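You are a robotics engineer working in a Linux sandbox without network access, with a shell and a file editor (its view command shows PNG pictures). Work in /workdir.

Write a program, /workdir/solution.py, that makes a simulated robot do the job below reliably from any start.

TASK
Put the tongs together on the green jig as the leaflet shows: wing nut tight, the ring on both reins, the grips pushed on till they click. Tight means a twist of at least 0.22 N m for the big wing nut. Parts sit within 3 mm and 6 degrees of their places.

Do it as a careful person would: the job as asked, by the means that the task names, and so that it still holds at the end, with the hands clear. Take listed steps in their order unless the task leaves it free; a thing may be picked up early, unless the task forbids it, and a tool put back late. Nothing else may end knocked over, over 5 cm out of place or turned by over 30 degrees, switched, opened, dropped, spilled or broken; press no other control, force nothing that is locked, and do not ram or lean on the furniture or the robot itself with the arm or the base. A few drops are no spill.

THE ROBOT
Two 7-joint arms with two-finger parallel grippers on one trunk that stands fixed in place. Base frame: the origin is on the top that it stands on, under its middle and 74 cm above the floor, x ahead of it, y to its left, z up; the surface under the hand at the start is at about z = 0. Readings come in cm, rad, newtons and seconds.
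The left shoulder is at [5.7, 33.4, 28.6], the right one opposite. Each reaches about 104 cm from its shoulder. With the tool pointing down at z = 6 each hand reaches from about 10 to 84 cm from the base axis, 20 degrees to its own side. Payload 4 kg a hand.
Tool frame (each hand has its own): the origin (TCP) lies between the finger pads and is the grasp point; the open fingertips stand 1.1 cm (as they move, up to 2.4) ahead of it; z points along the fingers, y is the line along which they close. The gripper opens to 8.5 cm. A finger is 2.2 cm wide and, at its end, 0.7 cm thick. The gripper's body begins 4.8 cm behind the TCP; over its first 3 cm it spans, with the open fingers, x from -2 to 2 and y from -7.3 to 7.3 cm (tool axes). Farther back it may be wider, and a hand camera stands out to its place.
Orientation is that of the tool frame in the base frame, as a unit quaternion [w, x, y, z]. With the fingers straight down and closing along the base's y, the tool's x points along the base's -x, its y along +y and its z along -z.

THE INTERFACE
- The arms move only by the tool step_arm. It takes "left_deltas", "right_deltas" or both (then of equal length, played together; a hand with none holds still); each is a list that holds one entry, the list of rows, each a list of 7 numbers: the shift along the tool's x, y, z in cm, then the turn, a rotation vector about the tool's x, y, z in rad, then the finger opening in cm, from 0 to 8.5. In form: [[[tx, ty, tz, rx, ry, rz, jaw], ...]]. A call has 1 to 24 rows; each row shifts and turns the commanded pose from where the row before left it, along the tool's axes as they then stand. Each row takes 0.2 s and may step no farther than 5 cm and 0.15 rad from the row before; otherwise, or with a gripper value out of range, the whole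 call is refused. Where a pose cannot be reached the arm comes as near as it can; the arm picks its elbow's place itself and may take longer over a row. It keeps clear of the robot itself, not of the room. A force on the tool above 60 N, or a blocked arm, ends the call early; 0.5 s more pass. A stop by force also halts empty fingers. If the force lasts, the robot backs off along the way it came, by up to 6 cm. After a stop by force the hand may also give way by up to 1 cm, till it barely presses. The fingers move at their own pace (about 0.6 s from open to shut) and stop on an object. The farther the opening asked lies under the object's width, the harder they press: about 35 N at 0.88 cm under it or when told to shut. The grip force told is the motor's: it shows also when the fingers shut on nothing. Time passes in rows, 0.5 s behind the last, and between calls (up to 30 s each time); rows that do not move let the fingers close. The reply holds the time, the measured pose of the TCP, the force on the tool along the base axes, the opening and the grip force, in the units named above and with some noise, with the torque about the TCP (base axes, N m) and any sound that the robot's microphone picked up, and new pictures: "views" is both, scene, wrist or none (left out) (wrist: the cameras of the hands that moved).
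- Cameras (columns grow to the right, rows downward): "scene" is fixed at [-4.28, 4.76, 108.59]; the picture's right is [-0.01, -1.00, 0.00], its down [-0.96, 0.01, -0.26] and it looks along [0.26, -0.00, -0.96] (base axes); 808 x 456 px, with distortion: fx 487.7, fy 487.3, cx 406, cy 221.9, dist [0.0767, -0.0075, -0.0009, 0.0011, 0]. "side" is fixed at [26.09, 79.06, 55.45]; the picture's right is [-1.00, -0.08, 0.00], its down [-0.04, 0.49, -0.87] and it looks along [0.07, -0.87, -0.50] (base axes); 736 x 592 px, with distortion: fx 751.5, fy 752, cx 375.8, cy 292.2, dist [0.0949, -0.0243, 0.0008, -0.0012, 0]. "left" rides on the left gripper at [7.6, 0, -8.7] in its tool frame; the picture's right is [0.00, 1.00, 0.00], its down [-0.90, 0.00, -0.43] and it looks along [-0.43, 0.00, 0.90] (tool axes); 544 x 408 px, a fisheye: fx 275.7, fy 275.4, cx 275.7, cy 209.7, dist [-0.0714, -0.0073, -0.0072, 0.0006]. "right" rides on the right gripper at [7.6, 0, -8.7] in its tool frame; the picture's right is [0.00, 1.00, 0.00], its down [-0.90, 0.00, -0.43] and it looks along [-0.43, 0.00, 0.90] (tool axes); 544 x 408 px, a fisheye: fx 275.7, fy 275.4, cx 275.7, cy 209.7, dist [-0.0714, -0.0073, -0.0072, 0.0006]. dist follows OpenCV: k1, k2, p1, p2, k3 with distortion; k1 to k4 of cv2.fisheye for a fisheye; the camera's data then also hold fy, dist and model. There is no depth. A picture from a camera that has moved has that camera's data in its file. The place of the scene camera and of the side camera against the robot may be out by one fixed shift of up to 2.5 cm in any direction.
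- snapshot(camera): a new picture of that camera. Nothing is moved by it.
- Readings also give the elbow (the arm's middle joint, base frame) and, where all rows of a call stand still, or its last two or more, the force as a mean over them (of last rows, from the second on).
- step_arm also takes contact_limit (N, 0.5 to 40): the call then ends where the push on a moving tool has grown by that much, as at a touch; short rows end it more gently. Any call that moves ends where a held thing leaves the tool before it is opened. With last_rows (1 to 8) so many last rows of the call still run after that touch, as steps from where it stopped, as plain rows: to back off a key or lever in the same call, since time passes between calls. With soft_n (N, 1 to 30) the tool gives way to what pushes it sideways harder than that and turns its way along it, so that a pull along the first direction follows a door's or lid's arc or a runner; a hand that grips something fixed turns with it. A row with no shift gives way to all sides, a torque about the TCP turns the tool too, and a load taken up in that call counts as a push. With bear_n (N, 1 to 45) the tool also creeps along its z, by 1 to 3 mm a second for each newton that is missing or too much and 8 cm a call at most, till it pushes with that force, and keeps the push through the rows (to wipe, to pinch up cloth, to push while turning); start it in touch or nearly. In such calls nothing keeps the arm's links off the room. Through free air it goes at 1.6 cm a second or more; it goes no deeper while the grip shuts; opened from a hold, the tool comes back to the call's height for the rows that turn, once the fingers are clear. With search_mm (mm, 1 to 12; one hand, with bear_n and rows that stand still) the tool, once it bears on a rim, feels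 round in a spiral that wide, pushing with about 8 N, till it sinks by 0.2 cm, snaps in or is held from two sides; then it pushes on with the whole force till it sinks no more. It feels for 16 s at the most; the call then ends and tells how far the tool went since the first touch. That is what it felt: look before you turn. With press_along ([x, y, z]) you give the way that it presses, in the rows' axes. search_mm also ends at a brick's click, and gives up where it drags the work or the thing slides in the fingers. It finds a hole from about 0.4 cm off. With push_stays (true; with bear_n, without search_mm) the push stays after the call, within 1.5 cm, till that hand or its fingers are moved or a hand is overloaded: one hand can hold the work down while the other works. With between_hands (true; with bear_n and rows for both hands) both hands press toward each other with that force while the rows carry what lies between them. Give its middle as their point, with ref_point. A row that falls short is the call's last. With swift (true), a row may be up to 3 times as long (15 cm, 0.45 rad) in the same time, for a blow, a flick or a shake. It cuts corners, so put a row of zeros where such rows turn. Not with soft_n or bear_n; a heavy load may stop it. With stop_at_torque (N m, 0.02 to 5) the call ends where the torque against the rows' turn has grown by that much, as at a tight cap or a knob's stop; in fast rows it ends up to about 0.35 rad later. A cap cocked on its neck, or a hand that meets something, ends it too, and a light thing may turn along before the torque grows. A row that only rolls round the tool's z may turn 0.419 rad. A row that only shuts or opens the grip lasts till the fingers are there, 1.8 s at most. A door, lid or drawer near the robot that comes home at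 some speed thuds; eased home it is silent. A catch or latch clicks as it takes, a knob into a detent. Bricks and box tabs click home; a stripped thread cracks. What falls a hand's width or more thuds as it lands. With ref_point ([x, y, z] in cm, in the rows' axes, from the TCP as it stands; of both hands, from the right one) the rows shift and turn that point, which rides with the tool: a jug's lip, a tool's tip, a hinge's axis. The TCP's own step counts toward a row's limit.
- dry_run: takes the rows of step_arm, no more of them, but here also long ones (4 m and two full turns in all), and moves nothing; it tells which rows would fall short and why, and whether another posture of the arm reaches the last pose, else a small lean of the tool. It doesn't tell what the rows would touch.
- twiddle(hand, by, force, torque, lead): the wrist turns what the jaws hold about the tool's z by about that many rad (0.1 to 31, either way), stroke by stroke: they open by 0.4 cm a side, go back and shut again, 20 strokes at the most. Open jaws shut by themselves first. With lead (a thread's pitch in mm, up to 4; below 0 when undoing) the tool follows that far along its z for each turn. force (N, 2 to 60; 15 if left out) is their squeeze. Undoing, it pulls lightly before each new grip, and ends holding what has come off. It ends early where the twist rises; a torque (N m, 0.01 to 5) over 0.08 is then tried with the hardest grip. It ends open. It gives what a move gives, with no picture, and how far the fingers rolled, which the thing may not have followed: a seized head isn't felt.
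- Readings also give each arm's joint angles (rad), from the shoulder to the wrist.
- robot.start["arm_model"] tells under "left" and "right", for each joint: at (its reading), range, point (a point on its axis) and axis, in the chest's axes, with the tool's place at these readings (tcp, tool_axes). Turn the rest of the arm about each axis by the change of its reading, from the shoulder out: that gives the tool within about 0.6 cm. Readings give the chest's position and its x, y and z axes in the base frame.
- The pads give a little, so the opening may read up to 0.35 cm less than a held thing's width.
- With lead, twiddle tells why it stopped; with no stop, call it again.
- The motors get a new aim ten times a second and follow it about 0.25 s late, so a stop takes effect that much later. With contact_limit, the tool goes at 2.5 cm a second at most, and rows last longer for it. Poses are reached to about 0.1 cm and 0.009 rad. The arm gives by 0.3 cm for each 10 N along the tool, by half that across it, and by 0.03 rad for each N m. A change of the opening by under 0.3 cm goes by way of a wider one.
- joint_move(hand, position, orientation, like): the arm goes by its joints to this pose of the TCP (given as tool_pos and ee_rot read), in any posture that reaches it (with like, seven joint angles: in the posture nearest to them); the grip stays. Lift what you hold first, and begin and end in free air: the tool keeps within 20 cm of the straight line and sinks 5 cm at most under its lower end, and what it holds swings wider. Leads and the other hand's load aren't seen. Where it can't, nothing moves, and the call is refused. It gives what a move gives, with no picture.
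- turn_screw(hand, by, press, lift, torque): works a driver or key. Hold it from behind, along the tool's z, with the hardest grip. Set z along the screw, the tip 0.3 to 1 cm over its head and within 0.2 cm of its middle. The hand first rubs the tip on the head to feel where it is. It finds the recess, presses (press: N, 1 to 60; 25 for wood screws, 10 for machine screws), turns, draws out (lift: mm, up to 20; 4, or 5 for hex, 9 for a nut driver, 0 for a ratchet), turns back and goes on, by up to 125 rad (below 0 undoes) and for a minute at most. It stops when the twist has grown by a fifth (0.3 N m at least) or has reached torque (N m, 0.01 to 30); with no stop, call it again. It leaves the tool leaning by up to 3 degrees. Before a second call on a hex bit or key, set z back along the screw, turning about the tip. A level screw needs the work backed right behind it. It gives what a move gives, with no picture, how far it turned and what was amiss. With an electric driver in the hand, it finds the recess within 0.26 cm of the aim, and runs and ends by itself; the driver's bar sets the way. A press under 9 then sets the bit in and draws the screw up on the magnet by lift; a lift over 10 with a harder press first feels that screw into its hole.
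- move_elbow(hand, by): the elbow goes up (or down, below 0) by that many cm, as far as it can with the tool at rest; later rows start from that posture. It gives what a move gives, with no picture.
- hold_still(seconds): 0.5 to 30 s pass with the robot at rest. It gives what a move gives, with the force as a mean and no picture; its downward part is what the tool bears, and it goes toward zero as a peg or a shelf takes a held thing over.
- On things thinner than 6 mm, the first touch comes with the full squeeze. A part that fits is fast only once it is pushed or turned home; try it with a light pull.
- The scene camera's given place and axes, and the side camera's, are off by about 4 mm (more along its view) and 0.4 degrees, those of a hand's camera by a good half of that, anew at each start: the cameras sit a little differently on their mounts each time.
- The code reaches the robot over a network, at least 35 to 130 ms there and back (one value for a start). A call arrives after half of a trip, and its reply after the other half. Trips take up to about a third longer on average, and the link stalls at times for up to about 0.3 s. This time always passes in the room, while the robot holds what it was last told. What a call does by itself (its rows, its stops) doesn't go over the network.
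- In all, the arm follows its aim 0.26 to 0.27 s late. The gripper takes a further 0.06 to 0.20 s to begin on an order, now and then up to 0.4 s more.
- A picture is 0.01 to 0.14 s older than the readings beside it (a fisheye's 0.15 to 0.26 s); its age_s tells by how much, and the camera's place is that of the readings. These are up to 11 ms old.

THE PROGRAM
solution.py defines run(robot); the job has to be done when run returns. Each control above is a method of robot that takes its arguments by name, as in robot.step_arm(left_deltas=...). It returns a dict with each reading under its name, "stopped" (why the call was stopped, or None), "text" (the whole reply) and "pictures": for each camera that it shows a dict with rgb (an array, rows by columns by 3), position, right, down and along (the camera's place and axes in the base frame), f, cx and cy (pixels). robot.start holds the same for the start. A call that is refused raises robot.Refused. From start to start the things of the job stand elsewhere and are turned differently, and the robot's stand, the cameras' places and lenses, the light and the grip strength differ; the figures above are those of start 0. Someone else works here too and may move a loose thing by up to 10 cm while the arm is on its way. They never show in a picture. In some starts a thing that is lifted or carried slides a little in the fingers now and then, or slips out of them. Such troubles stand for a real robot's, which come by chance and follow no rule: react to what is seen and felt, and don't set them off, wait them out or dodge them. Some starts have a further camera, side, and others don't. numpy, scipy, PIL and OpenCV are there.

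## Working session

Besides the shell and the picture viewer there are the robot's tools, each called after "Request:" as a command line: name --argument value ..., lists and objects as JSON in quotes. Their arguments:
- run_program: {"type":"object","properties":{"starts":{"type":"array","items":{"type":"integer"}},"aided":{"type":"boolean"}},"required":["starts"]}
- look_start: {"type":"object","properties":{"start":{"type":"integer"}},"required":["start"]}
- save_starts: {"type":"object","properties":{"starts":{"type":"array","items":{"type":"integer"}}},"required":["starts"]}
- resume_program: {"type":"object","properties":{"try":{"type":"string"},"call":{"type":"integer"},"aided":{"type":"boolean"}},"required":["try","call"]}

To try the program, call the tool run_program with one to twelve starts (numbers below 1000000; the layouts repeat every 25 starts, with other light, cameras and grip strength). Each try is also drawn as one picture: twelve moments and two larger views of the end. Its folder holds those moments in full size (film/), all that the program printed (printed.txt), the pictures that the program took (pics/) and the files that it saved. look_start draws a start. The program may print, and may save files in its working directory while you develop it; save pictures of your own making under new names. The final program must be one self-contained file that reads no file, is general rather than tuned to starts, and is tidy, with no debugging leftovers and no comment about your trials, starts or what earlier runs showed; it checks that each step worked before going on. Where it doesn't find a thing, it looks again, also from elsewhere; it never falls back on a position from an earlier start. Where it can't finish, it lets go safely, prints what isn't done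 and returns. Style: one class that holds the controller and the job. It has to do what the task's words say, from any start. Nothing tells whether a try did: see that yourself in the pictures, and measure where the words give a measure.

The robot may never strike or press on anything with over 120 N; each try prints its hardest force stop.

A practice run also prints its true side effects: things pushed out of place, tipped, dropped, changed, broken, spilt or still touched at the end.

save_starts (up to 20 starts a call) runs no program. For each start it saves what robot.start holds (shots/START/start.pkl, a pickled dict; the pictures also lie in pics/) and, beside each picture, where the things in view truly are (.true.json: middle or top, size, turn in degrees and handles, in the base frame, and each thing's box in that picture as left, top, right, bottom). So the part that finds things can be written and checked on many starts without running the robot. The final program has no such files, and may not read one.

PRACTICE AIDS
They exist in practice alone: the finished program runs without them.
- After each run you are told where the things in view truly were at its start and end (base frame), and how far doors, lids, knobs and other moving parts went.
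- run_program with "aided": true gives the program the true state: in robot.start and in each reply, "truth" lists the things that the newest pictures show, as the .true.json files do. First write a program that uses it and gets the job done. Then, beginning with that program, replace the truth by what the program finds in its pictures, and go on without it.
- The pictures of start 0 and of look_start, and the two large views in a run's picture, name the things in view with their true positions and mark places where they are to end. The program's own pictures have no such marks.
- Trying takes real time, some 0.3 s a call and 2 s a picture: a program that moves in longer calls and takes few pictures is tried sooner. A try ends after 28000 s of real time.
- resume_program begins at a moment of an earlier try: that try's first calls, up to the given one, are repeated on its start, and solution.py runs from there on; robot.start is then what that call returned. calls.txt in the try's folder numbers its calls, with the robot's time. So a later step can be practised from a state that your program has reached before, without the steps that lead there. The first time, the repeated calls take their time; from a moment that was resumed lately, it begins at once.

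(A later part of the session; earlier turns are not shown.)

```bash
cd /workdir; cat src/b_arm.py src/c_see.py
```

```text
class TongsJob:
    """The controller of both arms and the steps of the job. A setback is raised as a RuntimeError."""

    def __init__(self, robot):
        self.robot, self.reading = robot, robot.start
        self.arms = {side: self.read_arm(side) for side in ("right", "left")}
        self.places, self.mountings, self.table_colours = {}, {}, {}
        self.mounted, self.strayed, self.mirages, self.tried, self.strokes = set(), set(), [], [], 0

    # ------------------------------------------------------------------------------------------ the arms

    def read_arm(self, side):
        model, chest = self.reading["arm_model"][side], pose(self.reading["chest position"])
        chest[:3, :3] = np.transpose(self.reading["chest axes"])
        home = pose(model["tcp"])
        home[:3, :3] = Rotation.from_matrix(np.transpose(model["tool_axes"])).as_matrix()
        axes, points = np.array(model["axis"]) @ chest[:3, :3].T, moved(chest, np.array(model["point"]))
        shoulder, sign = np.array([*points[0, :2], points[1, 2]]), 1 if side == "left" else -1
        arm = Record(side=side, sign=sign, zero=np.array(model["at"]), home=chest @ home, points=points,
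                     axes=axes / norm(axes, axis=1)[:, None], limits=np.array(model["range"]), shoulder=shoulder,
                     base=shape([(lathe([(0, 5), (35, 6.5)], shoulder[:2], 8), None)], spacing=1.0),
                     wrist=np.array([0, 0, moved(inv(chest @ home), points[5])[2]]),
                     parking=level((35, 43 * sign, 30), PI) @ FLIP, postures={},
                     jaw=round(min(self.reading[side + "_gripper_width"], 8.5), 1), load=None, way_out=None)
        arm.aim = self.tool(arm)
        return arm

    def sense(self, arm, name):
        return np.array(self.reading[f"{arm.side}_{name}"], float)

    def tool(self, arm):
        """The measured pose of the TCP."""
        frame = pose(self.sense(arm, "tool_pos"))
        frame[:3, :3] = Rotation.from_quat(np.roll(self.sense(arm, "ee_rot"), -1)).as_matrix()
        return frame

    def hand(self, arm):
        return hand_shape(round(float(np.clip(self.sense(arm, "gripper_width"), 0, 8.5)), 1))

    def held(self, arm):
        return self.tool(arm) @ inv(arm.load.grasp)

    @staticmethod
    def linkage(arm, joints):
        """The tool's pose and the points and axes of the joints at these joint angles."""
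        frame, points, axes = np.eye(4), [], []
        for point, axis, angle in zip(arm.points, arm.axes, joints - arm.zero):
            points.append(moved(frame, point))
            axes.append(frame[:3, :3] @ axis)
            step = pose(turn=axis * angle)
            step[:3, 3] = point - step[:3, :3] @ point
            frame = frame @ step
        return frame @ arm.home, np.array(points), np.array(axes)

    def solve(self, arm, frame, swing):
        """Joint angles for a tool pose, with the elbow swung outward by this angle; None if there are none."""
        way = moved(frame, arm.wrist) - arm.shoulder
        across = np.cross(UP, way)
        across = moved(pose(turn=-swing * arm.sign * way / norm(way)), across / norm(across))
        joints = np.array([-arm.sign * np.arctan2(way[1], way[0]), 0.7, 0, 1.7, 0, 0.8, 0])
        tool, _, axes = self.linkage(arm, joints)
        joints[6] = turn_of(inv(tool) @ frame)[2] * np.sign(axes[6] @ tool[:3, 2])
        for _ in range(30):
            tool, points, axes = self.linkage(arm, joints)
            error = np.r_[(frame - tool)[:3, 3] / 30, turn_of(frame @ inv(tool)), (arm.shoulder - points[3]) @ across / 30]
            if np.abs(error).max() < 1e-3:
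                return (joints + PI) % (2 * PI) - PI
            slopes = np.vstack([np.cross(axes, tool[:3, 3] - points).T / 30, axes.T,
                                np.cross(axes, points[3] - points) @ across / 30 * (np.arange(7) < 3)])
            change = slopes.T @ np.linalg.solve(slopes @ slopes.T + 1e-3 * np.eye(7), error)
            joints = joints + change * min(1, 0.5 / np.abs(change).max())
        return None

    def posture(self, arm, frame):
        """The handiest joint angles for a tool pose and their cost, which is infinite out of reach."""
        key = (frame.round(2) + 0.0).tobytes()
        if key not in arm.postures:
            best, reach = Record(joints=None, cost=np.inf), norm(moved(frame, arm.wrist) - arm.shoulder)
            for swing in (0.25, 0, 0.5, -0.25, 0.75) if 25 < reach < 71.5 else ():
                joints = self.solve(arm, frame, swing) if abs(swing - 0.25) < best.cost else None
                if joints is not None:
                    slack = np.minimum(joints - arm.limits[:, 0], arm.limits[:, 1] - joints)
                    cost = abs(swing - 0.25) + 6 * np.maximum((0.5, 0.2, 0.4, 0.2, 0.4, 0.3, 0.5) - slack, 0).sum()
                    if (slack > (0.1, 0.1, 0.1, 0.04, 0.1, 0.1, 0.2)).all() and cost < best.cost:
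                        best = Record(joints=joints, cost=cost)
            arm.postures[key] = Record(joints=best.joints, cost=best.cost + max(reach - 62, 0) / 5)
        return arm.postures[key]

    # ------------------------------------------------------------------------------------------ moving

    def order(self, arm, control, yielding=False, **arguments):
        """Make a call that moves an arm. Only a `yielding` one may be stopped or end off its aim."""
        self.reading = getattr(self.robot, control)(**arguments)
        stopped, astray = self.reading["stopped"], apart(self.tool(arm), arm.aim)[0] > 0.7
        if stopped or astray or "bear_n" in arguments:
            arm.aim = self.tool(arm)
        if arm.load and ("left the tool" in (stopped or "") or self.sense(arm, "grip_force") < 5
                         or self.sense(arm, "gripper_width") < max(arm.load.width - 0.6, arm.load.width / 2)):
            name = arm.load.name
            self.let_go(arm)
            self.places[name] = raised(self.places[name], min(4.5 - lowest(SHAPES[name], self.places[name]), 0))
            raise RuntimeError(f"the {name} has left the fingers")
        if (stopped or astray) and not yielding:
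            raise RuntimeError(f"the {arm.side} hand did not get where it was sent ({stopped})")
        return bool(stopped)

    def step(self, arm, shifts, **options):
        """Play rows of shifts and turns; they are rounded as the robot rounds them, without adding up errors."""
        grain = np.repeat((0.01, 0.0001), 3)
        shifts = np.diff(np.round(np.cumsum(shifts, axis=0) / grain), axis=0, prepend=0) * grain
        rows = [[*shift, float(arm.jaw)] for shift in shifts.tolist()]
        return self.order(arm, "step_arm", bool(set(options) - {"views"}), **{arm.side + "_deltas": [rows]}, **options)

    def move(self, arm, frame, pace=2.0, **options):
        """Take the tool straight to a pose, `pace` cm a row; tells whether a touch ended the way early."""
        shift, turn = (inv(arm.aim) @ frame)[:3, 3], turn_of(inv(arm.aim) @ frame)
        count = int(max(norm(shift) / pace, norm(turn) / 0.12)) + 1
        if count > 24:
            halfway = arm.aim @ pose(shift / 2, turn / 2)
            return self.move(arm, halfway, pace, **options) or self.move(arm, frame, pace, **options)
        arm.aim = frame
        return self.step(arm, [np.r_[moved(pose(turn=-turn * row / count), shift), turn] / count
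                               for row in range(count)], **options)

    def roll(self, arm, angle, **options):
        """Turn the tool about its own axis; tells whether it was stopped."""
        count = int(abs(angle) / 0.33) + 1
        arm.aim = arm.aim @ pose(turn=angle * UP)
        return self.step(arm, [(0, 0, 0, 0, 0, angle / count)] * count, **options)

    def set_jaw(self, arm, opening):
        arm.jaw = opening
        self.step(arm, np.zeros((2, 6)))

    def overhead(self, frame, load=None):
        """A tool pose raised till the hand and its load are above the work."""
        bottom = lowest(hand_shape(0.0), frame)
        if load:
            bottom = min(bottom, lowest(SHAPES[load.name], frame @ inv(load.grasp)))
        return raised(frame, max(SAFE_HEIGHT - bottom, 0))

    def rise(self, arm):
        """Go up into free air, first backing out if the hand has slid in under something."""
        if arm.way_out is not None:
            way_out, arm.way_out = arm.way_out, None
            self.move(arm, raised(arm.aim, 0.2), contact_limit=10)
            self.move(arm, raised(way_out, 0.2), pace=0.4, contact_limit=10)
        top = self.overhead(arm.aim, arm.load)
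        if apart(top, arm.aim)[0] > 0.6:
            self.move(arm, top, pace=1.5)

    def obstacles(self, places, but=(), arm=None):
        """What a hand has to keep away from, as (shape, pose, margin)."""
        things = [(SHAPES[name], frame, 0.4 * (name == "leaflet")) for name, frame in places.items() if name not in but]
        things += [(TRUNK, np.eye(4), 0.7)] + [(other.base, np.eye(4), 1.5) for other in self.arms.values()]
        return things + [(hand_shape(8.5), other.parking, 4.0) for other in self.arms.values() if arm and other is not arm]

    def way_is_free(self, arm, route):
        """Whether the hand and its load stay clear while the joints take them through these poses."""
        things = [(thing, frame, margin / 2) for thing, frame, margin in self.obstacles(self.places, arm=arm)]
        stations = [self.sense(arm, "joint angles")] + [self.posture(arm, stop).joints for stop in route]
        if any(joints is None for joints in stations):
            return False

        def room(joints):
            tool = self.linkage(arm, joints)[0]
            movers = [(self.hand(arm), tool)]
            movers += [(SHAPES[arm.load.name], tool @ inv(arm.load.grasp))] if arm.load else []
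            return min(min(lowest(*mover) - SAFE_HEIGHT + 3.4, clearance(*mover, things)) for mover in movers)

        needed = min(1.0, room(stations[0]) - 0.1, room(stations[-1]) - 0.1)
        return all(room(joints) > needed for start, end in zip(stations, stations[1:])
                   for joints in np.linspace(start, end, int(np.abs(end - start).max() / 0.1) + 3)[1:-1])

    def swing(self, arm, frame):
        """Go by the joints to a pose; tells whether the robot knew a way."""
        before, arm.aim = arm.aim, frame
        try:
            self.order(arm, "joint_move", hand=arm.side, position=frame[:3, 3].tolist(),
                       orientation=np.roll(Rotation.from_matrix(frame[:3, :3]).as_quat(), 1).tolist(),
                       like=self.posture(arm, frame).joints.tolist())
        except self.robot.Refused:
            arm.aim = before
        return arm.aim is frame

    def travel(self, arm, frame):
        """Go up, and by the joints to a pose in free air. The other arm makes room first."""
        for other in self.arms.values():
            if other is not arm and frame is not arm.parking:
                self.park(other)
        self.rise(arm)
        hub = level((36, 20 * arm.sign, 30), PI) @ FLIP
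        for before, detour, after in ((0, 0, 0), (0, 0, 6), (6, 0, 6), (0, 1, 0), (12, 1, 0), (12, 1, 12)):
            route = ([raised(arm.aim, before)] * (before > 0) + [hub] * detour
                     + [raised(frame, after)] * (after > 0) + [frame])
            if arm.aim is frame or (self.way_is_free(arm, route) and all(self.swing(arm, stop) for stop in route)):
                return
        raise RuntimeError(f"the {arm.side} hand has no free way")

    def park(self, arm):
        if apart(arm.aim, arm.parking)[0] > 1:
            self.travel(arm, arm.parking)

    # ------------------------------------------------------------------------------------------ seeing

    def robot_bodies(self, camera):
        """The parts of the robot, as things that hide the table from a camera."""
        margin = 0.5 if camera in (*self.arms, *self.mountings) else 2.0
        bodies = [(TRUNK, np.eye(4), margin)]
        for arm in self.arms.values():
            bodies += [(arm.base, np.eye(4), margin),
                       (self.hand(arm), self.tool(arm), 0.1 if camera == arm.side else margin)]
            if camera != arm.side:
                points = self.linkage(arm, self.sense(arm, "joint angles"))[1]
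                ball = lathe([(-5, 2.5), (-2.5, 5), (2.5, 5), (5, 2.5)], sides=6)
                limbs = [(np.vstack([ball + a, ball + b]), None)
                         for a, b in ((arm.shoulder, points[3]), (points[3], points[5]))]
                bodies.append((shape(limbs, spacing=50), np.eye(4), margin))
        return bodies

    def bodies(self, but=(), margin=0.0):
        return [(SHAPES[name], frame, margin) for name, frame in self.places.items() if name not in but]

    def look(self, arm):
        """The view of a hand's camera, placed by the readings of that hand."""
        self.step(arm, np.zeros((2, 6)), views="wrist")
        picture = self.reading["pictures"][arm.side]
        view = self.develop(arm.side, {**picture, "position": moved(self.tool(arm), CAMERA_PLACE)})
        view.tool = self.tool(arm)
        return view

    def overview(self):
        """The view of the scene camera, with both arms out of the way."""
        for arm in self.arms.values():
            self.park(arm)
        return self.develop("scene", self.robot.snapshot(camera="scene")["pictures"]["scene"])

    def develop(self, camera, picture):
        """Turn a picture into a view: its geometry, what hides parts of it, and its colour classes."""
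        given = pose(picture["position"])
        given[:3, :3] = Rotation.from_matrix(np.c_[picture["right"], picture["down"], picture["along"]]).as_matrix()
        rgb = picture["rgb"].astype(np.float32)
        view = Record(name=camera, rgb=rgb, given=given, camera=given @ self.mountings.get(camera, np.eye(4)),
                      focal=np.array([picture["f"], picture["fy"]]), centre=np.array([picture["cx"], picture["cy"]]),
                      lens=np.array(picture["dist"]), fisheye=picture["model"] == "fisheye",
                      robot=self.robot_bodies(camera),
                      tones=np.dstack([rgb.mean(2), 2.5 * (rgb[..., 0] - rgb[..., 1]), 2 * (rgb[..., 0] - rgb[..., 2])]))
        spots = np.mgrid[4:62:1.5, -55:55:1.5, 0:1].reshape(3, -1).T
        pixels = project(view, spots)
        spots, pixels = spots[in_picture(view, pixels)], pixels[in_picture(view, pixels)]
        bare = ~hidden(spots, view.camera[:3, 3], view.robot + self.bodies(margin=0.5))
        if bare.sum() > 40:
            nearness = norm(spots[bare] - view.camera[:3, 3], axis=1) ** -2.0
            chosen = np.random.default_rng(0).choice(pixels[bare], 600, p=nearness / nearness.sum())
            self.table_colours[camera] = np.median(lookup(rgb, chosen[None])[0], axis=0)
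        view.shares = colour_shares(rgb, self.table_colours.get(camera, np.median(rgb, axis=(0, 1))))
        return view

    def proposals(self, view, name, lying, centre, reach, count=3):
        """Likely poses of a thing that lies as in the pose `lying`, by its colours, within reach of a centre."""
        thing = SHAPES[name]
        cell, eye = thing.cell, view.camera[:3, 3]
        low = np.maximum(np.subtract(centre[:2], reach), WORKTOP[0])
        size = np.ceil((np.minimum(np.add(centre[:2], reach), WORKTOP[1]) - low) / cell).astype(int)
        if size.min() < 1:
            return []
        border = int(thing.radius / cell) + 8
        grid = np.moveaxis(np.indices(size + 2 * border), 0, -1) * cell + low - border * cell
        samples, layers = plan_view(thing, lying), {}
        sparse = np.insert(grid[::3, ::3], 2, max(lying[2, 3], name in self.strayed) + 0.4, axis=2)
        cover = view.robot + self.bodies((name,), 0.15 if view.fisheye else 0.4)
        free = in_picture(view, project(view, sparse))
        free[free] = ~hidden(sparse[free], eye, cover)
        free = cv2.resize(free.astype(np.float32), None, fx=3, fy=3)[1:, 1:]
        free = cv2.copyMakeBorder(free, 0, 1, 0, 1, cv2.BORDER_REPLICATE)[:grid.shape[0], :grid.shape[1]]
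        keys = [(round((spot[2] + lying[2, 3]) / cell / 2) * cell * 2, colour) for spot, colour, _ in samples]
        for height, colour in set(keys):
            pixels = project(view, np.insert(grid, 2, height, axis=2))
            known = in_picture(view, pixels) * free
            layers[height, colour] = lookup(view.shares[colour], pixels) * known + np.float32(0.2) * (1 - known)
        extent = max(norm(spot[:2]) for spot, _, _ in samples)
        first, last = thing.yaws if lying[2, 2] > 0.99 else (0, 2 * PI)
        yaws = np.linspace(first, last, int((last - first) * extent / cell / 3) + 1, endpoint=False)
        best, best_yaw = np.full(size, -1, np.float32), np.zeros(size)
        for yaw in yaws:
            score = np.zeros(size, np.float32)
            steps = np.round(moved(level((0, 0, 0), yaw), np.array([s[0] for s in samples])) / cell).astype(int) + border
            for (i, j, _), key, (_, _, weight) in zip(steps, keys, samples):
                score += np.float32(weight) * layers[key][i:i + size[0], j:j + size[1]]
            best_yaw[score > best] = yaw
            best = np.maximum(best, score)
        found, cells = [], grid[border:-border, border:-border]
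        for frame in self.mirages:
            best[norm(cells - frame[:2, 3], axis=2) < 1.5] = -1
        for _ in range(count):
            top = np.unravel_index(best.argmax(), best.shape)
            found.append((float(best[top]), level([*cells[top], 0], best_yaw[top]) @ lying))
            best[norm(cells - cells[top], axis=2) < 6.5 * cell] = -1
        return found

    def fit(self, views, name, frame, freedom=ON_TABLE, axes=None, mounting=None, slack=0.5):
        """Refine a thing's pose by its edges; `freedom` is the expected spread along and about `axes`.

        The edges may be `slack` cm off at first. With `mounting`, a spread of the same kind, the camera's
        seat on its mount is refined as well.
        """
        thing = SHAPES[name]
        axes = pose(frame[:3, 3]) if axes is None else axes
        spread = np.r_[freedom, np.zeros(6) if mounting is None else mounting]
        free, seat = spread > 0, inv(views[0].given) @ views[0].camera

        def unpack(values):
            change = np.zeros(12)
            change[free] = values * spread[free]
            return axes @ pose(change[:3], change[3:6]) @ inv(axes) @ frame, seat @ pose(change[6:9], change[9:])

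        def misfit(values, traces):
            placed, seated = unpack(values)
            errors = np.concatenate([
                t.weight * ((project(view, moved(placed, t.points), view.camera if mounting is None
                                     else view.given @ seated) - t.pixels) * t.across).sum(1) for view, t in traces])
            return np.r_[np.sign(errors) * scale * np.sqrt(np.log1p((errors / scale) ** 2)), 0.7 * values]

        values, others = np.zeros(free.sum()), self.bodies((name,), -0.05)
        widest = max(slack * view.focal[0] / apart(view.camera, frame)[0] for view in views)
        reaches = [reach for reach in (19, 13, 9) if reach < 1.2 * widest] + [6, 4, 2.5, 2]
        for step, reach in enumerate([*reaches, 2.5]):
            placed, seated = unpack(values)
            if mounting is not None:
                self.mountings[views[0].name] = seated
                for view in views:
                    view.camera = view.given @ seated
            traces = [(view, trace(view, thing, placed, view.robot + others, reach)) for view in views]
            traces, scale = [pair for pair in traces if pair[1]], reach / 4
            if not traces:
                return Record(pose=frame, quality=0.0, seen=0.0)
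            if step < len(reaches) and free.any():
                values = least_squares(misfit, values, args=(traces,), max_nfev=8).x
        support, inside, outside, seen = np.mean([(t.support, t.inside, t.outside, t.seen) for _, t in traces], axis=0)
        merit = (0.7 * support + 0.3 * (inside - outside)) * min(0.5 + inside / 0.3, 1)
        return Record(pose=placed, quality=merit, seen=seen)

    def sighting(self, view, name, frame, slack=0.5):
        """A fit whose quality is marked down where the thing would be mostly hidden, or inside another."""
        thing, strayed, way = SHAPES[name], name in self.strayed, (view.camera - frame)[:3, 3]
        others = self.bodies((name, "rest") if name in ON_REST and not strayed else (name,)) + [(TRUNK, np.eye(4), 0)]
        if strayed and not self.has_entered(name, frame):
            nearer = (pose(way * height / way[2]) @ frame for height in np.arange(0, 7, 0.2))
            frame = next((lifted for lifted in nearer if clearance(thing, lifted, others) > -0.15), frame)
        found = self.fit([view], name, frame, ANYHOW if strayed else ON_TABLE, slack=slack)
        found.quality *= np.sqrt(min(found.seen / 0.55, 1)) * (strayed or clearance(thing, found.pose, others) > -0.25)
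        return found

    def spot(self, view, name, centre=(0, 0), reach=np.inf):
        """The best sighting of a thing in a view, within reach of a centre."""
        attitudes = [pose((0, 0, PARTS[name].rests if name in PARTS else 0))]
        if name in self.strayed:
            attitudes += [on_table(SHAPES[name], lying) for lying in PARTS[name].topples]
            attitudes += [pose((0, 0, height)) for height in (4.0, 5.5) if "washer" in name]
        proposals = [proposal for lying in attitudes for proposal in self.proposals(view, name, lying, centre, reach)]
        sightings = [self.sighting(view, name, frame)
                     for score, frame in proposals if score > max(score for score, _ in proposals) - 0.2]
        return max(sightings, key=quality, default=UNSEEN)

    def note(self, name, frame):
        """Keep a thing's place; a tong half that lies on the rest also tells where the rest is."""
        self.places[name] = frame
        if name in ON_REST and name not in self.strayed:
            self.places["rest"] = frame @ inv(ON_REST[name])

    def lookouts(self):
        """Views of the table from the hands, at their parking places and then from elsewhere."""
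        for x, y in ((35, 43), (38, 18), (22, 14)):
            for arm in self.arms.values():
                self.travel(arm, level((x, y * arm.sign, 30), PI) @ FLIP)
                yield self.look(arm)

    def find(self, name, views):
        """Look for a thing in these views, and from elsewhere if it is in none of them."""
        best, where = UNSEEN, ()
        if name in PARTS and PARTS[name].holder and name not in self.strayed:
            self.find(PARTS[name].holder, views)
            where = self.places[PARTS[name].holder][:3, 3], SHAPES[PARTS[name].holder].radius
        for count, view in enumerate(chain(views, self.lookouts()), 1):
            best = max(best, self.spot(view, name, *where), key=quality)
            if best.quality > CERTAIN or (best.quality > LIKELY and count >= len(views)):
                break
        if best.quality < PLAUSIBLE:
            self.strayed |= {name} & set(PARTS)
            raise RuntimeError(f"the {name} is nowhere to be seen")
        self.note(name, best.pose)

    def track(self, view, name, needed, thorough=False):
        """Bring a thing's place up to date from a close view; gives the quality, or 0 short of what is `needed`."""
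        best = max((self.sighting(view, name, self.places[name], slack) for slack in (0.3, 1.0)), key=quality)
        for reach, enough in ((2, 1.0 if thorough else LIKELY), (13, CERTAIN if thorough else PLAUSIBLE)):
            if best.quality < enough and (thorough or best.seen > 0.5):
                best = max(best, self.spot(view, name, self.places[name][:3, 3], reach), key=quality)
        if best.quality <= needed:
            return 0
        self.note(name, best.pose)
        return best.quality

    def look_at(self, name, views):
        """Take a close view of a part, from another side than these views."""
        point = moved(self.places[name], PARTS[name].holds[0].point)
        things, options = self.obstacles(self.places), []
        for arm, yaw, tilt in product(self.arms.values(), np.arange(8) * PI / 4, TILTS[[0, 3, 4]]):
            tool = self.overhead(level(point, yaw) @ FLIP @ pose(turn=(0, tilt, 0)) @ pose((0, 0, -10)))
            cost = self.posture(arm, tool).cost + 3 * abs(tilt) + norm(point - arm.shoulder) / 15
            if cost < np.inf and clearance(hand_shape(8.5), tool, things) > 1.5:
                blind = hidden(point[None] + UP / 2, moved(tool, CAMERA_PLACE), self.bodies((name,)))[0]
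                alike = sum(apart(view.tool, tool)[1] < 1.2 for view in views)
                options.append((cost + 5 * blind + 8 * alike + overhang(tool), arm, tool))
        if not options:
            raise RuntimeError(f"no hand gets near the {name}")
        _, arm, tool = min(options, key=lambda option: option[0])
        self.travel(arm, tool)
        arm.jaw = 8.5
        return self.look(arm)

    def triangulate(self, name, views, guesses):
        """Find from two views how a part lies, flat on the table or otherwise; tells whether they agree."""
        thing, frame, topples = SHAPES[name], self.places[name], PARTS[name].topples
        middle = pose((thing.low + thing.high) / 2)
        free = max((self.fit(views, name, guess, ANYHOW, slack=slack) for guess in guesses for slack in (0.3, 0.8)),
                   key=quality)
        for turn in Rotation.create_group("O").as_rotvec():
            if free.quality < CERTAIN - 0.04 and any(abs(lying[2, 2]) < 0.9 for lying in topples):
                start = frame @ middle @ pose(turn=turn) @ inv(middle)
                free = max(free, self.fit(views, name, start, TUMBLED, slack=0.8), key=quality)
        flat = self.fit(views, name, laid_down(thing, free.pose, topples), slack=0.4)
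        leans = clearance(thing, free.pose, self.bodies((name,)) + [(TRUNK, np.eye(4), 0)]) < 0.3
        if max(flat.quality, free.quality) > LIKELY - 0.05:
            self.places[name] = flat.pose if flat.quality > free.quality - (0.04 if leans else 0.15) else free.pose
            return True
        return False

    def make_out(self, name):
        """A close view in which a part has been found near its last known place, or None."""
        views, guesses, best = [], [], PLAUSIBLE - 0.06
        for _ in range(3):
            guesses.append(self.places[name])
            views.append(self.look_at(name, views))
            if name in self.strayed:
                best = max(best, self.track(views[-1], name, best, thorough=True))
                if (len(views) > 1 and best > PLAUSIBLE - 0.06
                        and self.triangulate(name, views[-2:], [*guesses, self.places[name]])):
                    return views[-1]
            elif (self.track(views[-1], name, LIKELY - 0.06, thorough=True)
                  and apart(guesses[-1], self.places[name])[0] < 4):
                return views[-1]
        return None

    def inspect(self, name):
        """Take a close look at a part and at what is near it, wherever it may have got to."""
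        self.mirages = []
        for _ in range(4):
            if view := self.make_out(name):
                self.mirages = []
                for other, frame in list(self.places.items()):
                    if other not in (name, "jig", "rest", *self.strayed) and gap_between(
                            SHAPES[name], self.places[name], SHAPES[other], frame, 9) < 9:
                        self.track(view, other, LIKELY)
                return
            self.mirages.append(self.places[name])
            self.find(name, [self.overview()])
        self.strayed.add(name)
        raise RuntimeError(f"the {name} cannot be made out")

    def is_seated(self, name, views):
        """Whether a part is seen in its place, in these views or else from other sides."""
        before = self.places[name]
        seat = self.places[name] = min(self.seats(name), key=lambda seat: apart(seat, before)[1])
        for count in range(4):
            if count == len(views):
                views.append(self.look_at(name, views))
            found = self.fit([views[count]], "shank" if name == "bolt" else name, seat, IN_SEAT)
            distance, angle = apart(found.pose, seat)
            if found.quality > PLAUSIBLE and distance < 0.45 and angle < 6 * DEGREE:
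                return True
        self.places[name] = before
        return False

    def calibrate(self, arm):
        """Find how a hand's camera sits on its mount, and where exactly the jig is, from views all round it."""
        views = []
        for along, height, yaw in ((8, 20, -PI / 2), (-1, 12, -PI / 2), (-2, 12, 0), (12, 13, PI / 2), (13, 12, PI)):
            tool = self.places["jig"] @ level((along, 0, height), yaw) @ FLIP
            if self.posture(arm, tool).cost < np.inf:
                self.travel(arm, tool)
                views.append(self.look(arm))
        rough = self.spot(views[0], "jig", self.places["jig"][:3, 3], 6).pose
        found = self.fit(views, "jig", rough, mounting=HAND_MOUNT, slack=1.0)
        if found.quality < LIKELY:
            raise RuntimeError(f"the {arm.side} camera does not show the jig")
        self.places["jig"] = found.pose
```

```bash
cd /workdir; cat src/d_plan.py src/e_job.py; cat dev/nominal.py dev/mislay.py
```

```text
    # ------------------------------------------------------------------------------------------ planning

    def seats(self, name):
        """The poses in which a part may be put on the jig."""
        part = PARTS[name]
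        rolls = [0, PI] if name == "ring" else [0]
        return [self.places["jig"] @ level(part.seat, 2 * PI * count / part.yaws) @ pose(turn=(roll, 0, 0))
                for count, roll in product(range(part.yaws), rolls)]

    def entry(self, name, seat):
        return pose(self.places["jig"][:3, :3] @ PARTS[name].entry) @ seat

    def has_entered(self, name, frame):
        """Whether a part at this pose is on the way between its entry and its seat."""
        offset, way = (inv(self.places["jig"]) @ frame)[:3, 3] - PARTS[name].seat, PARTS[name].entry
        along = offset @ way / norm(way)
        return -2 < along < norm(way) - 1.2 and norm(offset - along * way / norm(way)) < 0.6

    @staticmethod
    def grasps(name, frame, ways, reaches):
        """Ways to take a part from where it lies, by these holds and sliding in sideways by these reaches.

        Each has the tool's pose in the part's frame and the shift from there to where the hand comes down.
        """
        underside = lowest(SHAPES[name], frame)
        leanings = [(hold, tilt) for hold in ways for tilt in ([hold.pinch] if hold.pinch else TILTS)]
        for (hold, tilt), side, reach in product(leanings, (1, -1), reaches):
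            point, across = moved(frame, hold.point), side * frame[:3, :3] @ hold.across
            if abs(across[2]) < 0.25 and reach * tilt >= 0:
                down = (across[2] * across - UP) / np.sqrt(1 - across[2] ** 2)
                tool = pose(point)
                tool[:3, :3] = np.c_[np.cross(across, down), across, down]
                room = point[2] - max(underside - hold.under, 0) - 0.1 - abs(across[2]) * (hold.width / 2 + 0.7)
                aside = np.clip(tilt, -0.6, 0.6) * (room < 1.1 * abs(np.sin(tilt)) + hold.depth * np.cos(tilt))
                aside = 1.25 * np.sign(tilt) if hold.pinch else aside
                depth = min(hold.depth, (room - (1.1 - abs(aside)) * abs(np.sin(tilt))) / np.cos(tilt))
                out = pose(-reach * tool[:3, 0])
                tool = tool @ pose(turn=(0, tilt, 0)) @ pose((aside, 0, depth - fingertip(hold.width)))
                unwatched = (inv(tool) @ frame)[0, 3] < -2.5
                if depth > (hold.depth - 0.1 if hold.under else -0.1):
                    yield Record(name=name, grasp=inv(frame) @ tool, out=out, width=hold.width, opening=hold.opening,
                                 pinch=hold.pinch, rough=hold.rough,
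                                 cost=hold.cost + 3 * abs(tilt) + hold.depth - depth + unwatched + abs(reach) / 3)

    def effort(self, arm, tools, openings, things, out=np.eye(4)):
        """How awkward it is to come down to these tool poses, and then slide in from `out`; maybe infinite."""
        if tools[0][2, 2] > -0.45 or min(lowest(hand_shape(opening), tools[0]) for opening in openings) < 0:
            return np.inf
        top, cost = self.overhead(out @ tools[0]), 0
        stations = [(opening, tool) for opening, tool in product(openings, tools)]
        stations += [(openings[0], step @ tool) for step, tool in product(way_up(out, 5, 2.5), tools)]
        stations.append((openings[0], top))
        for opening, tool in stations:
            gap = clearance(hand_shape(opening), tool, things)
            if gap < 0.08:
                return np.inf
            cost += 4 * max(0.4 - gap, 0)
        cost += overhang(top) + 0.2 * max(-arm.sign * top[1, 3] - 25, 0)
        for tool in (*tools, top):
            cost += self.posture(arm, tool).cost / (len(tools) + 1) if cost < np.inf else 0
        return cost

    def plan(self, name, places, goals=None, cramped=False, enough=0.3, is_useful=lambda index: True):
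        """The easiest way to bring a part to its seat, or else to a useful one of these goals; None if there is none.

        From a `cramped` place the part may be gripped anyhow and drawn out sideways.
        """
        thing, part, frame, mounting = SHAPES[name], PARTS[name], places[name], goals is None
        goals = self.seats(name) if mounting else goals
        carries = sorted((np.dot(apart(goal, frame), (0.02, 0.1)), index) for index, goal in enumerate(goals))
        others = {side: self.obstacles(places, (name,), arm) for side, arm in self.arms.items()}
        ways = [hold for hold in part.holds if hold.mounts or not mounting] + rough_holds(thing, frame) * cramped
        loads = self.grasps(name, frame, ways, (0, 5, -5, 9, -9) if cramped else (0,))
        near = [other for other in self.obstacles(places, (name,))
                if gap_between(thing, frame, *other[:2], 12) < 12 and not self.has_entered(name, frame)]
        best, efforts = Record(cost=np.inf), {}

        @lru_cache(None)
        def comes_free(shift):
            start = raised(frame, 0.25)
            return all(min(gap_between(thing, step @ start, other, place, 0) for step in way_up(pose(shift), 8, 0.5))
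                       > gap_between(thing, start, other, place, 0) - 0.08 for other, place, _ in near)

        def delivery(arm, load, goal):
            stops = [raised(goal, part.drop), self.entry(name, goal)] if mounting else [goal]
            tools = [stop @ load.grasp for stop in stops]
            openings = (round(load.width + 0.7, 1) if mounting else load.opening, load.width)
            key = (arm.side, openings, (tools[0].round(2) + 0.0).tobytes())
            if key not in efforts:
                efforts[key] = self.effort(arm, tools, openings, others[arm.side])
                efforts[key] += 3 * np.arccos(min(-tools[0][2, 2], 1))
                if mounting and name == "wing nut" and efforts[key] < np.inf and not self.can_wind(arm, tools[0]):
                    efforts[key] = np.inf
            return efforts[key]

        for load, arm in product(sorted(loads, key=lambda load: load.cost), self.arms.values()):
            tool = frame @ load.grasp
            cost = load.cost + 0.2 * apart(arm.aim, tool)[1] + 0.5 * (arm.aim is arm.parking)
            cost += 1.5 * sum(side == arm.side and norm(grasp - load.grasp) < 0.1 for side, grasp in self.tried)
            if (cost + enough < best.cost and comes_free(tuple(load.out[:3, 3].round(1)))
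                    and gap_between(hand_shape(load.opening), tool, thing, frame, 1) > 0.15):
                cost += self.effort(arm, [tool], (load.opening, load.width), others[arm.side], load.out)
                for carry, index in carries:
                    if cost + carry + enough < best.cost:
                        total = cost + carry + delivery(arm, load, goals[index])
                        if total < best.cost and is_useful(index):
                            best = Record(cost=total, arm=arm, load=load, goal=goals[index])
        return best if best.cost < np.inf else None

    def can_wind(self, arm, tool):
        """Whether the hand stands upright and has half a turn to go from this pose."""
        joints = self.posture(arm, tool).joints
        way = np.sign(self.linkage(arm, joints)[2][6] @ tool[:3, 2])
        return tool[2, 2] < -0.997 and arm.limits[6, 0] + 0.3 < joints[6] + way * PI < arm.limits[6, 1] - 0.3

    def foreseen(self, name):
        """The places of all things as they will be when it is this part's turn."""
        earlier = list(PARTS)[:list(PARTS).index(name)]
        return {**self.places, **{other: self.seats(other)[0] for other in earlier if other not in self.mounted}}

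    def plan_detour(self, name, places, last=False):
        """A way to set a part down where it is easier to take: upright, leaning so as to tip upright, or as it lies."""
        thing, frame, future = SHAPES[name], places[name], self.foreseen(name)
        things = self.obstacles(places, (name,)) + [(SHAPES[other], self.seats(other)[0], 0) for other in PARTS]
        spots = [spot for spot in product(range(22, 55, 6), range(-45, 46, 6))
                 if all(norm(spot - arm.shoulder[:2]) > 28 for arm in self.arms.values())]
        spots.sort(key=lambda spot: norm(spot - frame[:2, 3]) + norm(spot - places["jig"][:2, 3]))
        leaning = [pose(turn=(lean, 0, 0)) for lean in (0.5, -0.5) if name == "wing nut"]
        for attitudes, cramped in (([np.eye(4)], False), (leaning, False), ([pose(turn=turn_of(frame))] * (not last), True)):
            goals = (on_table(thing, level((*spot, 0), yaw) @ attitude)
                     for spot, yaw, attitude in product(spots, np.arange(8) * PI / 4, attitudes))
            goals = list(islice((goal for goal in goals if clearance(thing, goal, things) > 2.9), 160))

            @lru_cache(None)
            def is_useful(index):
                there = laid_down(thing, goals[index], PARTS[name].topples)
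                return (self.plan(name, {**future, name: there}, enough=20)
                        or (cramped and there[2, 2] < 0.9 and self.plan_detour(name, {**places, name: there}, last=True)))

            if goals and (plan := self.plan(name, places, goals, cramped, 20 if last else 1.0, is_useful)):
                return plan
        return None
    # ------------------------------------------------------------------------------------------ handling

    def approach(self, arm, frame):
        if self.move(arm, frame, pace=0.5, contact_limit=6):
            raise RuntimeError(f"something is in the way of the {arm.side} hand")

    def reach_for(self, arm, load):
        """Bring the open fingers round a part, after a last look at it."""
        name, tool = load.name, load.out @ self.places[load.name] @ load.grasp
        self.travel(arm, self.overhead(tool))
        arm.jaw = load.opening
        top = -lowest(SHAPES[name], FLIP @ self.places[name])
        hover = max(top + 1.2 - lowest(hand_shape(load.opening), tool), 2)
        self.approach(arm, raised(tool, hover))
        view, sight = self.look(arm), tool[:3, 0] * (1, 1, 0)
        found = max((self.fit([view], name, pose(shift * sight) @ self.places[name]) for shift in (0, -0.2, 0.2)),
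                    key=quality)
        if found.seen > 0.25 and not self.has_entered(name, self.places[name]):
            if found.quality < PLAUSIBLE - 0.04 or apart(found.pose, self.places[name])[0] > 0.7:
                raise RuntimeError(f"the {name} is no longer where it was")
            self.places[name] = found.pose
        tool = self.places[name] @ load.grasp
        self.move(arm, raised(load.out @ tool, hover))
        if load.out[:3, 3].any():
            self.approach(arm, load.out @ tool)
            arm.way_out = arm.aim
        if self.move(arm, tool, pace=0.35, contact_limit=5):
            if apart(arm.aim, tool)[0] > 0.3:
                raise RuntimeError(f"the fingers meet something beside the {name}")
        elif load.pinch:
            self.move(arm, raised(tool, -0.9), pace=0.08, contact_limit=2.5)

    def pick(self, plan):
        """Grip a part as planned, and lift it unless it is already on the way into its seat."""
        arm, load, name = plan.arm, plan.load, plan.load.name
        self.tried.append((arm.side, load.grasp))
        self.reach_for(arm, load)
        self.set_jaw(arm, max(load.width - 1.2, 0))
        self.strayed.add(name)
        width = float(self.sense(arm, "gripper_width"))
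        if width < 0.15 if load.rough else abs(width - load.width) > 0.3:
            self.set_jaw(arm, load.opening)
            raise RuntimeError(f"the fingers do not hold the {name} as planned")
        frame = self.places.pop(name)
        load.grasp = load.grasp @ pose((inv(frame @ load.grasp) @ self.tool(arm))[:3, 3] * (1, 0, 1))
        load.source, arm.load = load.out @ frame, load
        if not self.has_entered(name, frame):
            if arm.way_out is None:
                self.move(arm, raised(arm.aim, 1.5), pace=0.5)
            self.rise(arm)
            self.check_hold(arm)

    def check_hold(self, arm):
        """Look how the load sits between the fingers, where it may have slid down or, less likely, turned."""
        view, name = self.look(arm), arm.load.name
        tool, frame = self.tool(arm), self.held(arm)
        pads = level(moved(tool, 1.7 * UP), np.arctan2(-tool[0, 1], tool[1, 1]))
        best = self.fit([view], name, frame, FIXED)
        for turn, slide in product((None, 0, -0.15, 0.15), (0, 0.4, 0.8, 1.2, 1.6)):
            start = pads @ pose(turn=(0, turn or 0, 0)) @ pose(-slide * UP) @ inv(pads) @ frame
            if (best.quality < CERTAIN and not arm.load.rough
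                    and gap_between(self.hand(arm), tool, SHAPES[name], start, 1) < 0.12):
                found = self.fit([view], name, start, SLID if turn is None else SWUNG, pads, slack=0.3)
                distance, angle = apart(pads, found.pose @ inv(frame) @ pads)
                found.quality -= 0.05 + 0.06 * distance + 0.7 * angle
                best = max(best, found, key=quality)
        arm.load.grasp = inv(best.pose) @ tool

    def present(self, arm, frame):
        """Carry the load to a pose, and correct for how it sits in the hand by then."""
        if apart(self.held(arm), frame)[0] > 1.5:
            self.travel(arm, self.overhead(frame @ arm.load.grasp, arm.load))
            self.approach(arm, frame @ arm.load.grasp)
        self.check_hold(arm)

    def let_go(self, arm, opening=None):
        load, self.places[arm.load.name], arm.load = arm.load, self.held(arm), None
        self.set_jaw(arm, opening or round(load.width + 0.7, 1))

    def set_down(self, arm, frame):
        self.present(arm, raised(frame, 1.5))
        self.move(arm, raised(frame, 1.5) @ arm.load.grasp)
        self.move(arm, raised(frame, -0.5) @ arm.load.grasp, pace=0.2, contact_limit=3)
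        self.let_go(arm, arm.load.opening)
        self.rise(arm)

    def insert(self, arm, seat):
        """Bring the load from its entry into its seat, trying round about where it meets an edge."""
        name, part = arm.load.name, PARTS[arm.load.name]
        entry, sideways = self.entry(name, seat), self.places["jig"][:3, 1]
        back = (entry - seat)[:3, 3] / norm(part.entry)

        def is_in():
            fingers = lowest(SHAPES[name], self.held(arm)) - lowest(self.hand(arm), self.tool(arm))
            return (self.held(arm) - seat)[:3, 3] @ back - np.clip(fingers, 0, part.drop) < part.short

        for across, up in NUDGES:
            nudge = across * sideways + up * np.cross(back, sideways)
            if not self.has_entered(name, self.held(arm)):
                self.present(arm, entry)
                if name == "wing nut" and (seat @ arm.load.grasp)[2, 2] > -np.cos(4 * DEGREE):
                    raise RuntimeError("the wing nut sits askew in the fingers")
                self.move(arm, pose(nudge) @ entry @ arm.load.grasp)
            goal = pose(nudge - (name != "ring") * part.short * back) @ seat @ arm.load.grasp
            self.move(arm, goal, pace=0.2, contact_limit=part.force)
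            for _ in range(2):
                if part.feel and not is_in():
                    self.step(arm, np.zeros((2, 6)), bear_n=part.force + 1, search_mm=4,
                              press_along=(-back @ arm.aim[:3, :3]).tolist())
            if is_in() and ("grip" not in name or self.has_clicked(arm, back)):
                return
            if self.move(arm, pose(back * ((entry - self.held(arm))[:3, 3] @ back)) @ arm.aim, pace=0.3,
                         contact_limit=2 * part.force):
                break
        raise RuntimeError(f"the {name} does not go into its place")

    def has_clicked(self, arm, back):
        """Whether the held grip was heard to click, or else withstands a light pull."""
        if self.reading.get("heard"):
            return True
        start, push = arm.aim, max(self.sense(arm, "force") @ back, 0)
        fast = self.move(arm, pose(0.8 * back) @ start, pace=0.1, contact_limit=push + 4)
        return fast and apart(arm.aim, start)[0] < 0.5

    def settle(self, arm, seat):
        """Bring the load exactly to its seat, where nothing stops it."""
        for _ in range(5):
            if norm((self.held(arm) - seat)[:2, 3]) > 0.07:
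                self.move(arm, pose((seat - self.held(arm))[:3, 3] / 2) @ seat @ arm.load.grasp, contact_limit=8)

    def wind(self, arm):
        """Run the held nut down the bolt by half turns, till it takes the wanted torque."""
        load = arm.load
        start = level(moved(self.places["jig"], (NUT_DOWN + 0.4 + fingertip(load.width)) * UP),
                      np.arctan2(-arm.aim[0, 1], arm.aim[1, 1])) @ FLIP
        self.roll(arm, PI, bear_n=3, stop_at_torque=0.3)
        for _ in range(2 * NUT_STROKES):
            self.let_go(arm, 6.0)
            self.roll(arm, -self.turned(arm, start))
            self.move(arm, start)
            arm.load = load
            self.set_jaw(arm, 0.0)
            self.strokes += 1
            if self.roll(arm, PI, stop_at_torque=0.2):
                for angle in [*np.arange(self.turned(arm, start) + 0.1, PI, 0.1), PI]:
                    self.move(arm, start @ pose(turn=angle * UP))
                    if self.sense(arm, "ft_torque")[2] > NUT_TORQUE:
                        if self.strokes < NUT_STROKES:
                            raise RuntimeError("the wing nut jams before it is down")
                        return
        raise RuntimeError("the wing nut does not get tight")

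    @staticmethod
    def turned(arm, start):
        return (turn_of(inv(start) @ arm.aim)[2] + 1) % (2 * PI) - 1

    # ------------------------------------------------------------------------------------------ the steps

    def survey(self):
        """Find the jig, set all cameras true on it, and find everything else."""
        scene = self.overview()
        for name in ("leaflet", "jig"):
            self.find(name, [scene])
        rough = self.places["jig"]
        for arm in self.arms.values():
            self.calibrate(arm)
        self.mountings["scene"] = inv(scene.given) @ pose((self.places["jig"] - rough)[:3, 3]) @ scene.given
        views = [self.overview(), *map(self.look, self.arms.values())]
        self.fit(views[:1], "jig", self.places["jig"], FIXED, mounting=SCENE_MOUNT)
        for name in ("leaflet", "lower half", "upper half", "first grip", "second grip", "brass washer",
                     "steel washer", "ring", "bolt", "wing nut"):
            self.find(name, views)

    def set_aside(self, name):
        plan = self.plan_detour(name, self.places)
        if plan is None:
            raise RuntimeError(f"there is no way to take the {name}")
        self.pick(plan)
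        self.set_down(plan.arm, plan.goal)

    def keep_at_hand(self, name):
        """Move a part away early if the tongs are going to cover it."""
        if name in self.strayed or self.plan(name, self.foreseen(name), enough=20) is None:
            self.inspect(name)
            if self.plan(name, self.foreseen(name), enough=20) is None:
                self.set_aside(name)

    def mount(self, name):
        """Put a part in its place on the jig and see that it sits there."""
        needs_force = name == "wing nut" or "grip" in name
        near = apart(self.places[name], self.seats(name)[0])[0] < 7
        if not (name in self.strayed and near and not needs_force and self.is_seated(name, [])):
            for _ in range(3):
                self.inspect(name)
                if plan := self.plan(name, self.places):
                    break
                self.set_aside(name)
            else:
                raise RuntimeError(f"there is no way to bring the {name} to its place")
            self.pick(plan)
            self.insert(plan.arm, plan.goal)
            if name == "wing nut":
                self.wind(plan.arm)
            elif name == "ring":
                self.settle(plan.arm, plan.goal)
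            self.let_go(plan.arm, 3.0 if name == "wing nut" else None)
            self.rise(plan.arm)
            plan.arm.jaw = 8.5
            if name != "wing nut" and not self.is_seated(name, [self.look(plan.arm)]):
                raise RuntimeError(f"the {name} does not sit in its place")
        if name == "ring":
            self.adjust_ring()
        self.mounted.add(name)
        self.tried = []

    def adjust_ring(self):
        """Nothing stops the ring on the reins: measure from two sides where it hangs, and shift it to its place."""
        seat, limit = self.places["ring"], 0.17 if "first grip" in self.mounted else 0.11
        for _ in range(4):
            view = self.look_at("ring", [])
            found = self.fit([view, self.look_at("ring", [view])], "ring", seat, IN_SEAT)
            offset = (inv(seat) @ found.pose)[:3, 3]
            self.places["ring"] = seat @ pose(offset)
            if found.quality > PLAUSIBLE and abs(offset[0]) < limit:
                return
            if found.quality <= PLAUSIBLE or not (plan := self.plan("ring", self.places, [seat])):
                break
            self.pick(plan)
            self.settle(plan.arm, plan.goal)
            self.let_go(plan.arm)
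        raise RuntimeError("the ring does not get to its place")

    def recover(self):
        """Put back what a hand still holds, and get both hands clear of the work."""
        for arm in self.arms.values():
            if arm.load and self.has_entered(arm.load.name, self.held(arm)):
                self.let_go(arm)
            elif arm.load:
                self.set_down(arm, arm.load.source)
            self.rise(arm)

    def attempt(self, step, *arguments, tries=10):
        for remaining in reversed(range(tries)):
            try:
                self.recover()
                return step(*arguments)
            except (RuntimeError, self.robot.Refused) as setback:
                if not remaining:
                    raise
                print(f"Trying again: {setback}.")

    def withdraw(self, arm):
        """Put down whatever the hand may still hold, right where it is, and take the hand away."""
        try:
            if arm.load:
                drop = lowest(SHAPES[arm.load.name], self.held(arm))
                self.move(arm, raised(arm.aim, -drop), pace=0.3, contact_limit=3)
                self.let_go(arm)
            self.park(arm)
        except (RuntimeError, self.robot.Refused) as setback:
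            print(f"The {arm.side} hand stays where it is: {setback}.")

    def run(self):
        try:
            self.attempt(self.survey, tries=3)
            for name in ("wing nut", "ring", "first grip", "second grip"):
                self.attempt(self.keep_at_hand, name)
            for name in (*PARTS, "ring"):
                self.mounted.discard(name)
                self.attempt(self.mount, name)
            print("The tongs are put together.")
        except (RuntimeError, self.robot.Refused) as setback:
            missing = ", ".join(name for name in PARTS if name not in self.mounted)
            print(f"Giving up: {setback}. Not in place: {missing}.")
        for arm in sorted(self.arms.values(), key=lambda arm: arm.load is None):
            self.withdraw(arm)


def run(robot):
    TongsJob(robot).run()
import sys; sys.path.insert(0,'/workdir/dev')
from off import *
from multiprocessing import Pool
cv2.setNumThreads(1)
L=pickle.load(open('/workdir/dev/layouts.pkl','rb'))
def one(n):
    j=job(shot(n)); j.places=dict(L[n]); out=[]; t=time.time()
    for a in j.arms.values(): a.aim=a.parking
    for name in ("wing nut", "ring", "first grip", "second grip"):
        if j.plan(name,j.foreseen(name),enough=20) is None:
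            p=j.plan_detour(name,j.places); out.append('ASIDE:'+name+('' if p else ' FAIL'))
            if p: j.places[name]=p.goal
    for name in S.PARTS:
        p=j.plan(name,j.places)
        if not p:
            q=j.plan_detour(name,j.places); out.append('DETOUR'+('' if q else ' FAIL'))
            if q: j.places[name]=q.goal; p=j.plan(name,j.places)
        out.append('%s:%s%.1f'%(name.split()[0][:3],p.arm.side[0],p.cost) if p else name+' FAIL'); j.places[name]=p.goal if p else j.seats(name)[0]; j.mounted.add(name)
    print(n,' '.join(out),'%.0fs'%(time.time()-t),flush=True)
if __name__=='__main__':
    with Pool(2) as p: p.map(one,range(15),1)
# practice only: lay a part down gently somewhere along its way, forget where, and let the recovery find it
_B2=TongsJob
_NAMES=["lower half","brass washer","upper half","steel washer"]; _LAST="steel washer"
class TongsJob(_B2):
    laid=frozenset()
    def keep_at_hand(self,name):
        if name in _NAMES: super().keep_at_hand(name)
    def mount(self,name):
        super().mount(name)
        if name==_LAST: _log("DONE"); raise _Abort()
    def insert(self,arm,seat):
        name=arm.load.name
        if name not in _NAMES or name in self.laid: return super().insert(arm,seat)
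        self.laid=self.laid|{name}
        rng=np.random.default_rng(int(abs(self.places["jig"][0,3]*1e5))+len(self.laid)); here=self.held(arm); thing=SHAPES[name]
        things=self.obstacles(self.places,arm=arm)
        for _ in range(400):
            t=rng.uniform(0.1,1.0); xy=here[:2,3]*(1-t)+seat[:2,3]*t+rng.normal(0,3,2)
            T=level((*xy,0),rng.normal(0,0.3))@pose((0,0,here[2,3]),turn_of(here))
            while lowest(thing,T)>0.05 and clearance(thing,T,things)>0.05: T=raised(T,-0.1)
            tool=T@arm.load.grasp
            if self.posture(arm,tool).cost<np.inf and self.posture(arm,self.overhead(tool,arm.load)).cost<np.inf and min(clearance(hand_shape(round(arm.load.width+0.7,1)),raised(tool,h),things) for h in (0,2,4,6))>0.2 and norm((T-seat)[:2,3])>3 and gap_between(thing,T,SHAPES["bolt"],self.places["bolt"],2)>0.7: break
        self.travel(arm,self.overhead(tool,arm.load))
        self.move(arm,raised(tool,-0.3),pace=0.3,contact_limit=2)
        self.let_go(arm); self.rise(arm)
        _log("LAID",name,self.rel(self.places[name]))
        self.places[name]=on_table(thing,pose((*rng.normal(0,2.5,2),0))@self.places[name]); self.places[name]=raised(self.places[name],4.5)
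        raise RuntimeError(f"the {name} has left the fingers (laid down)")
_BUDGET=[3.5]
```

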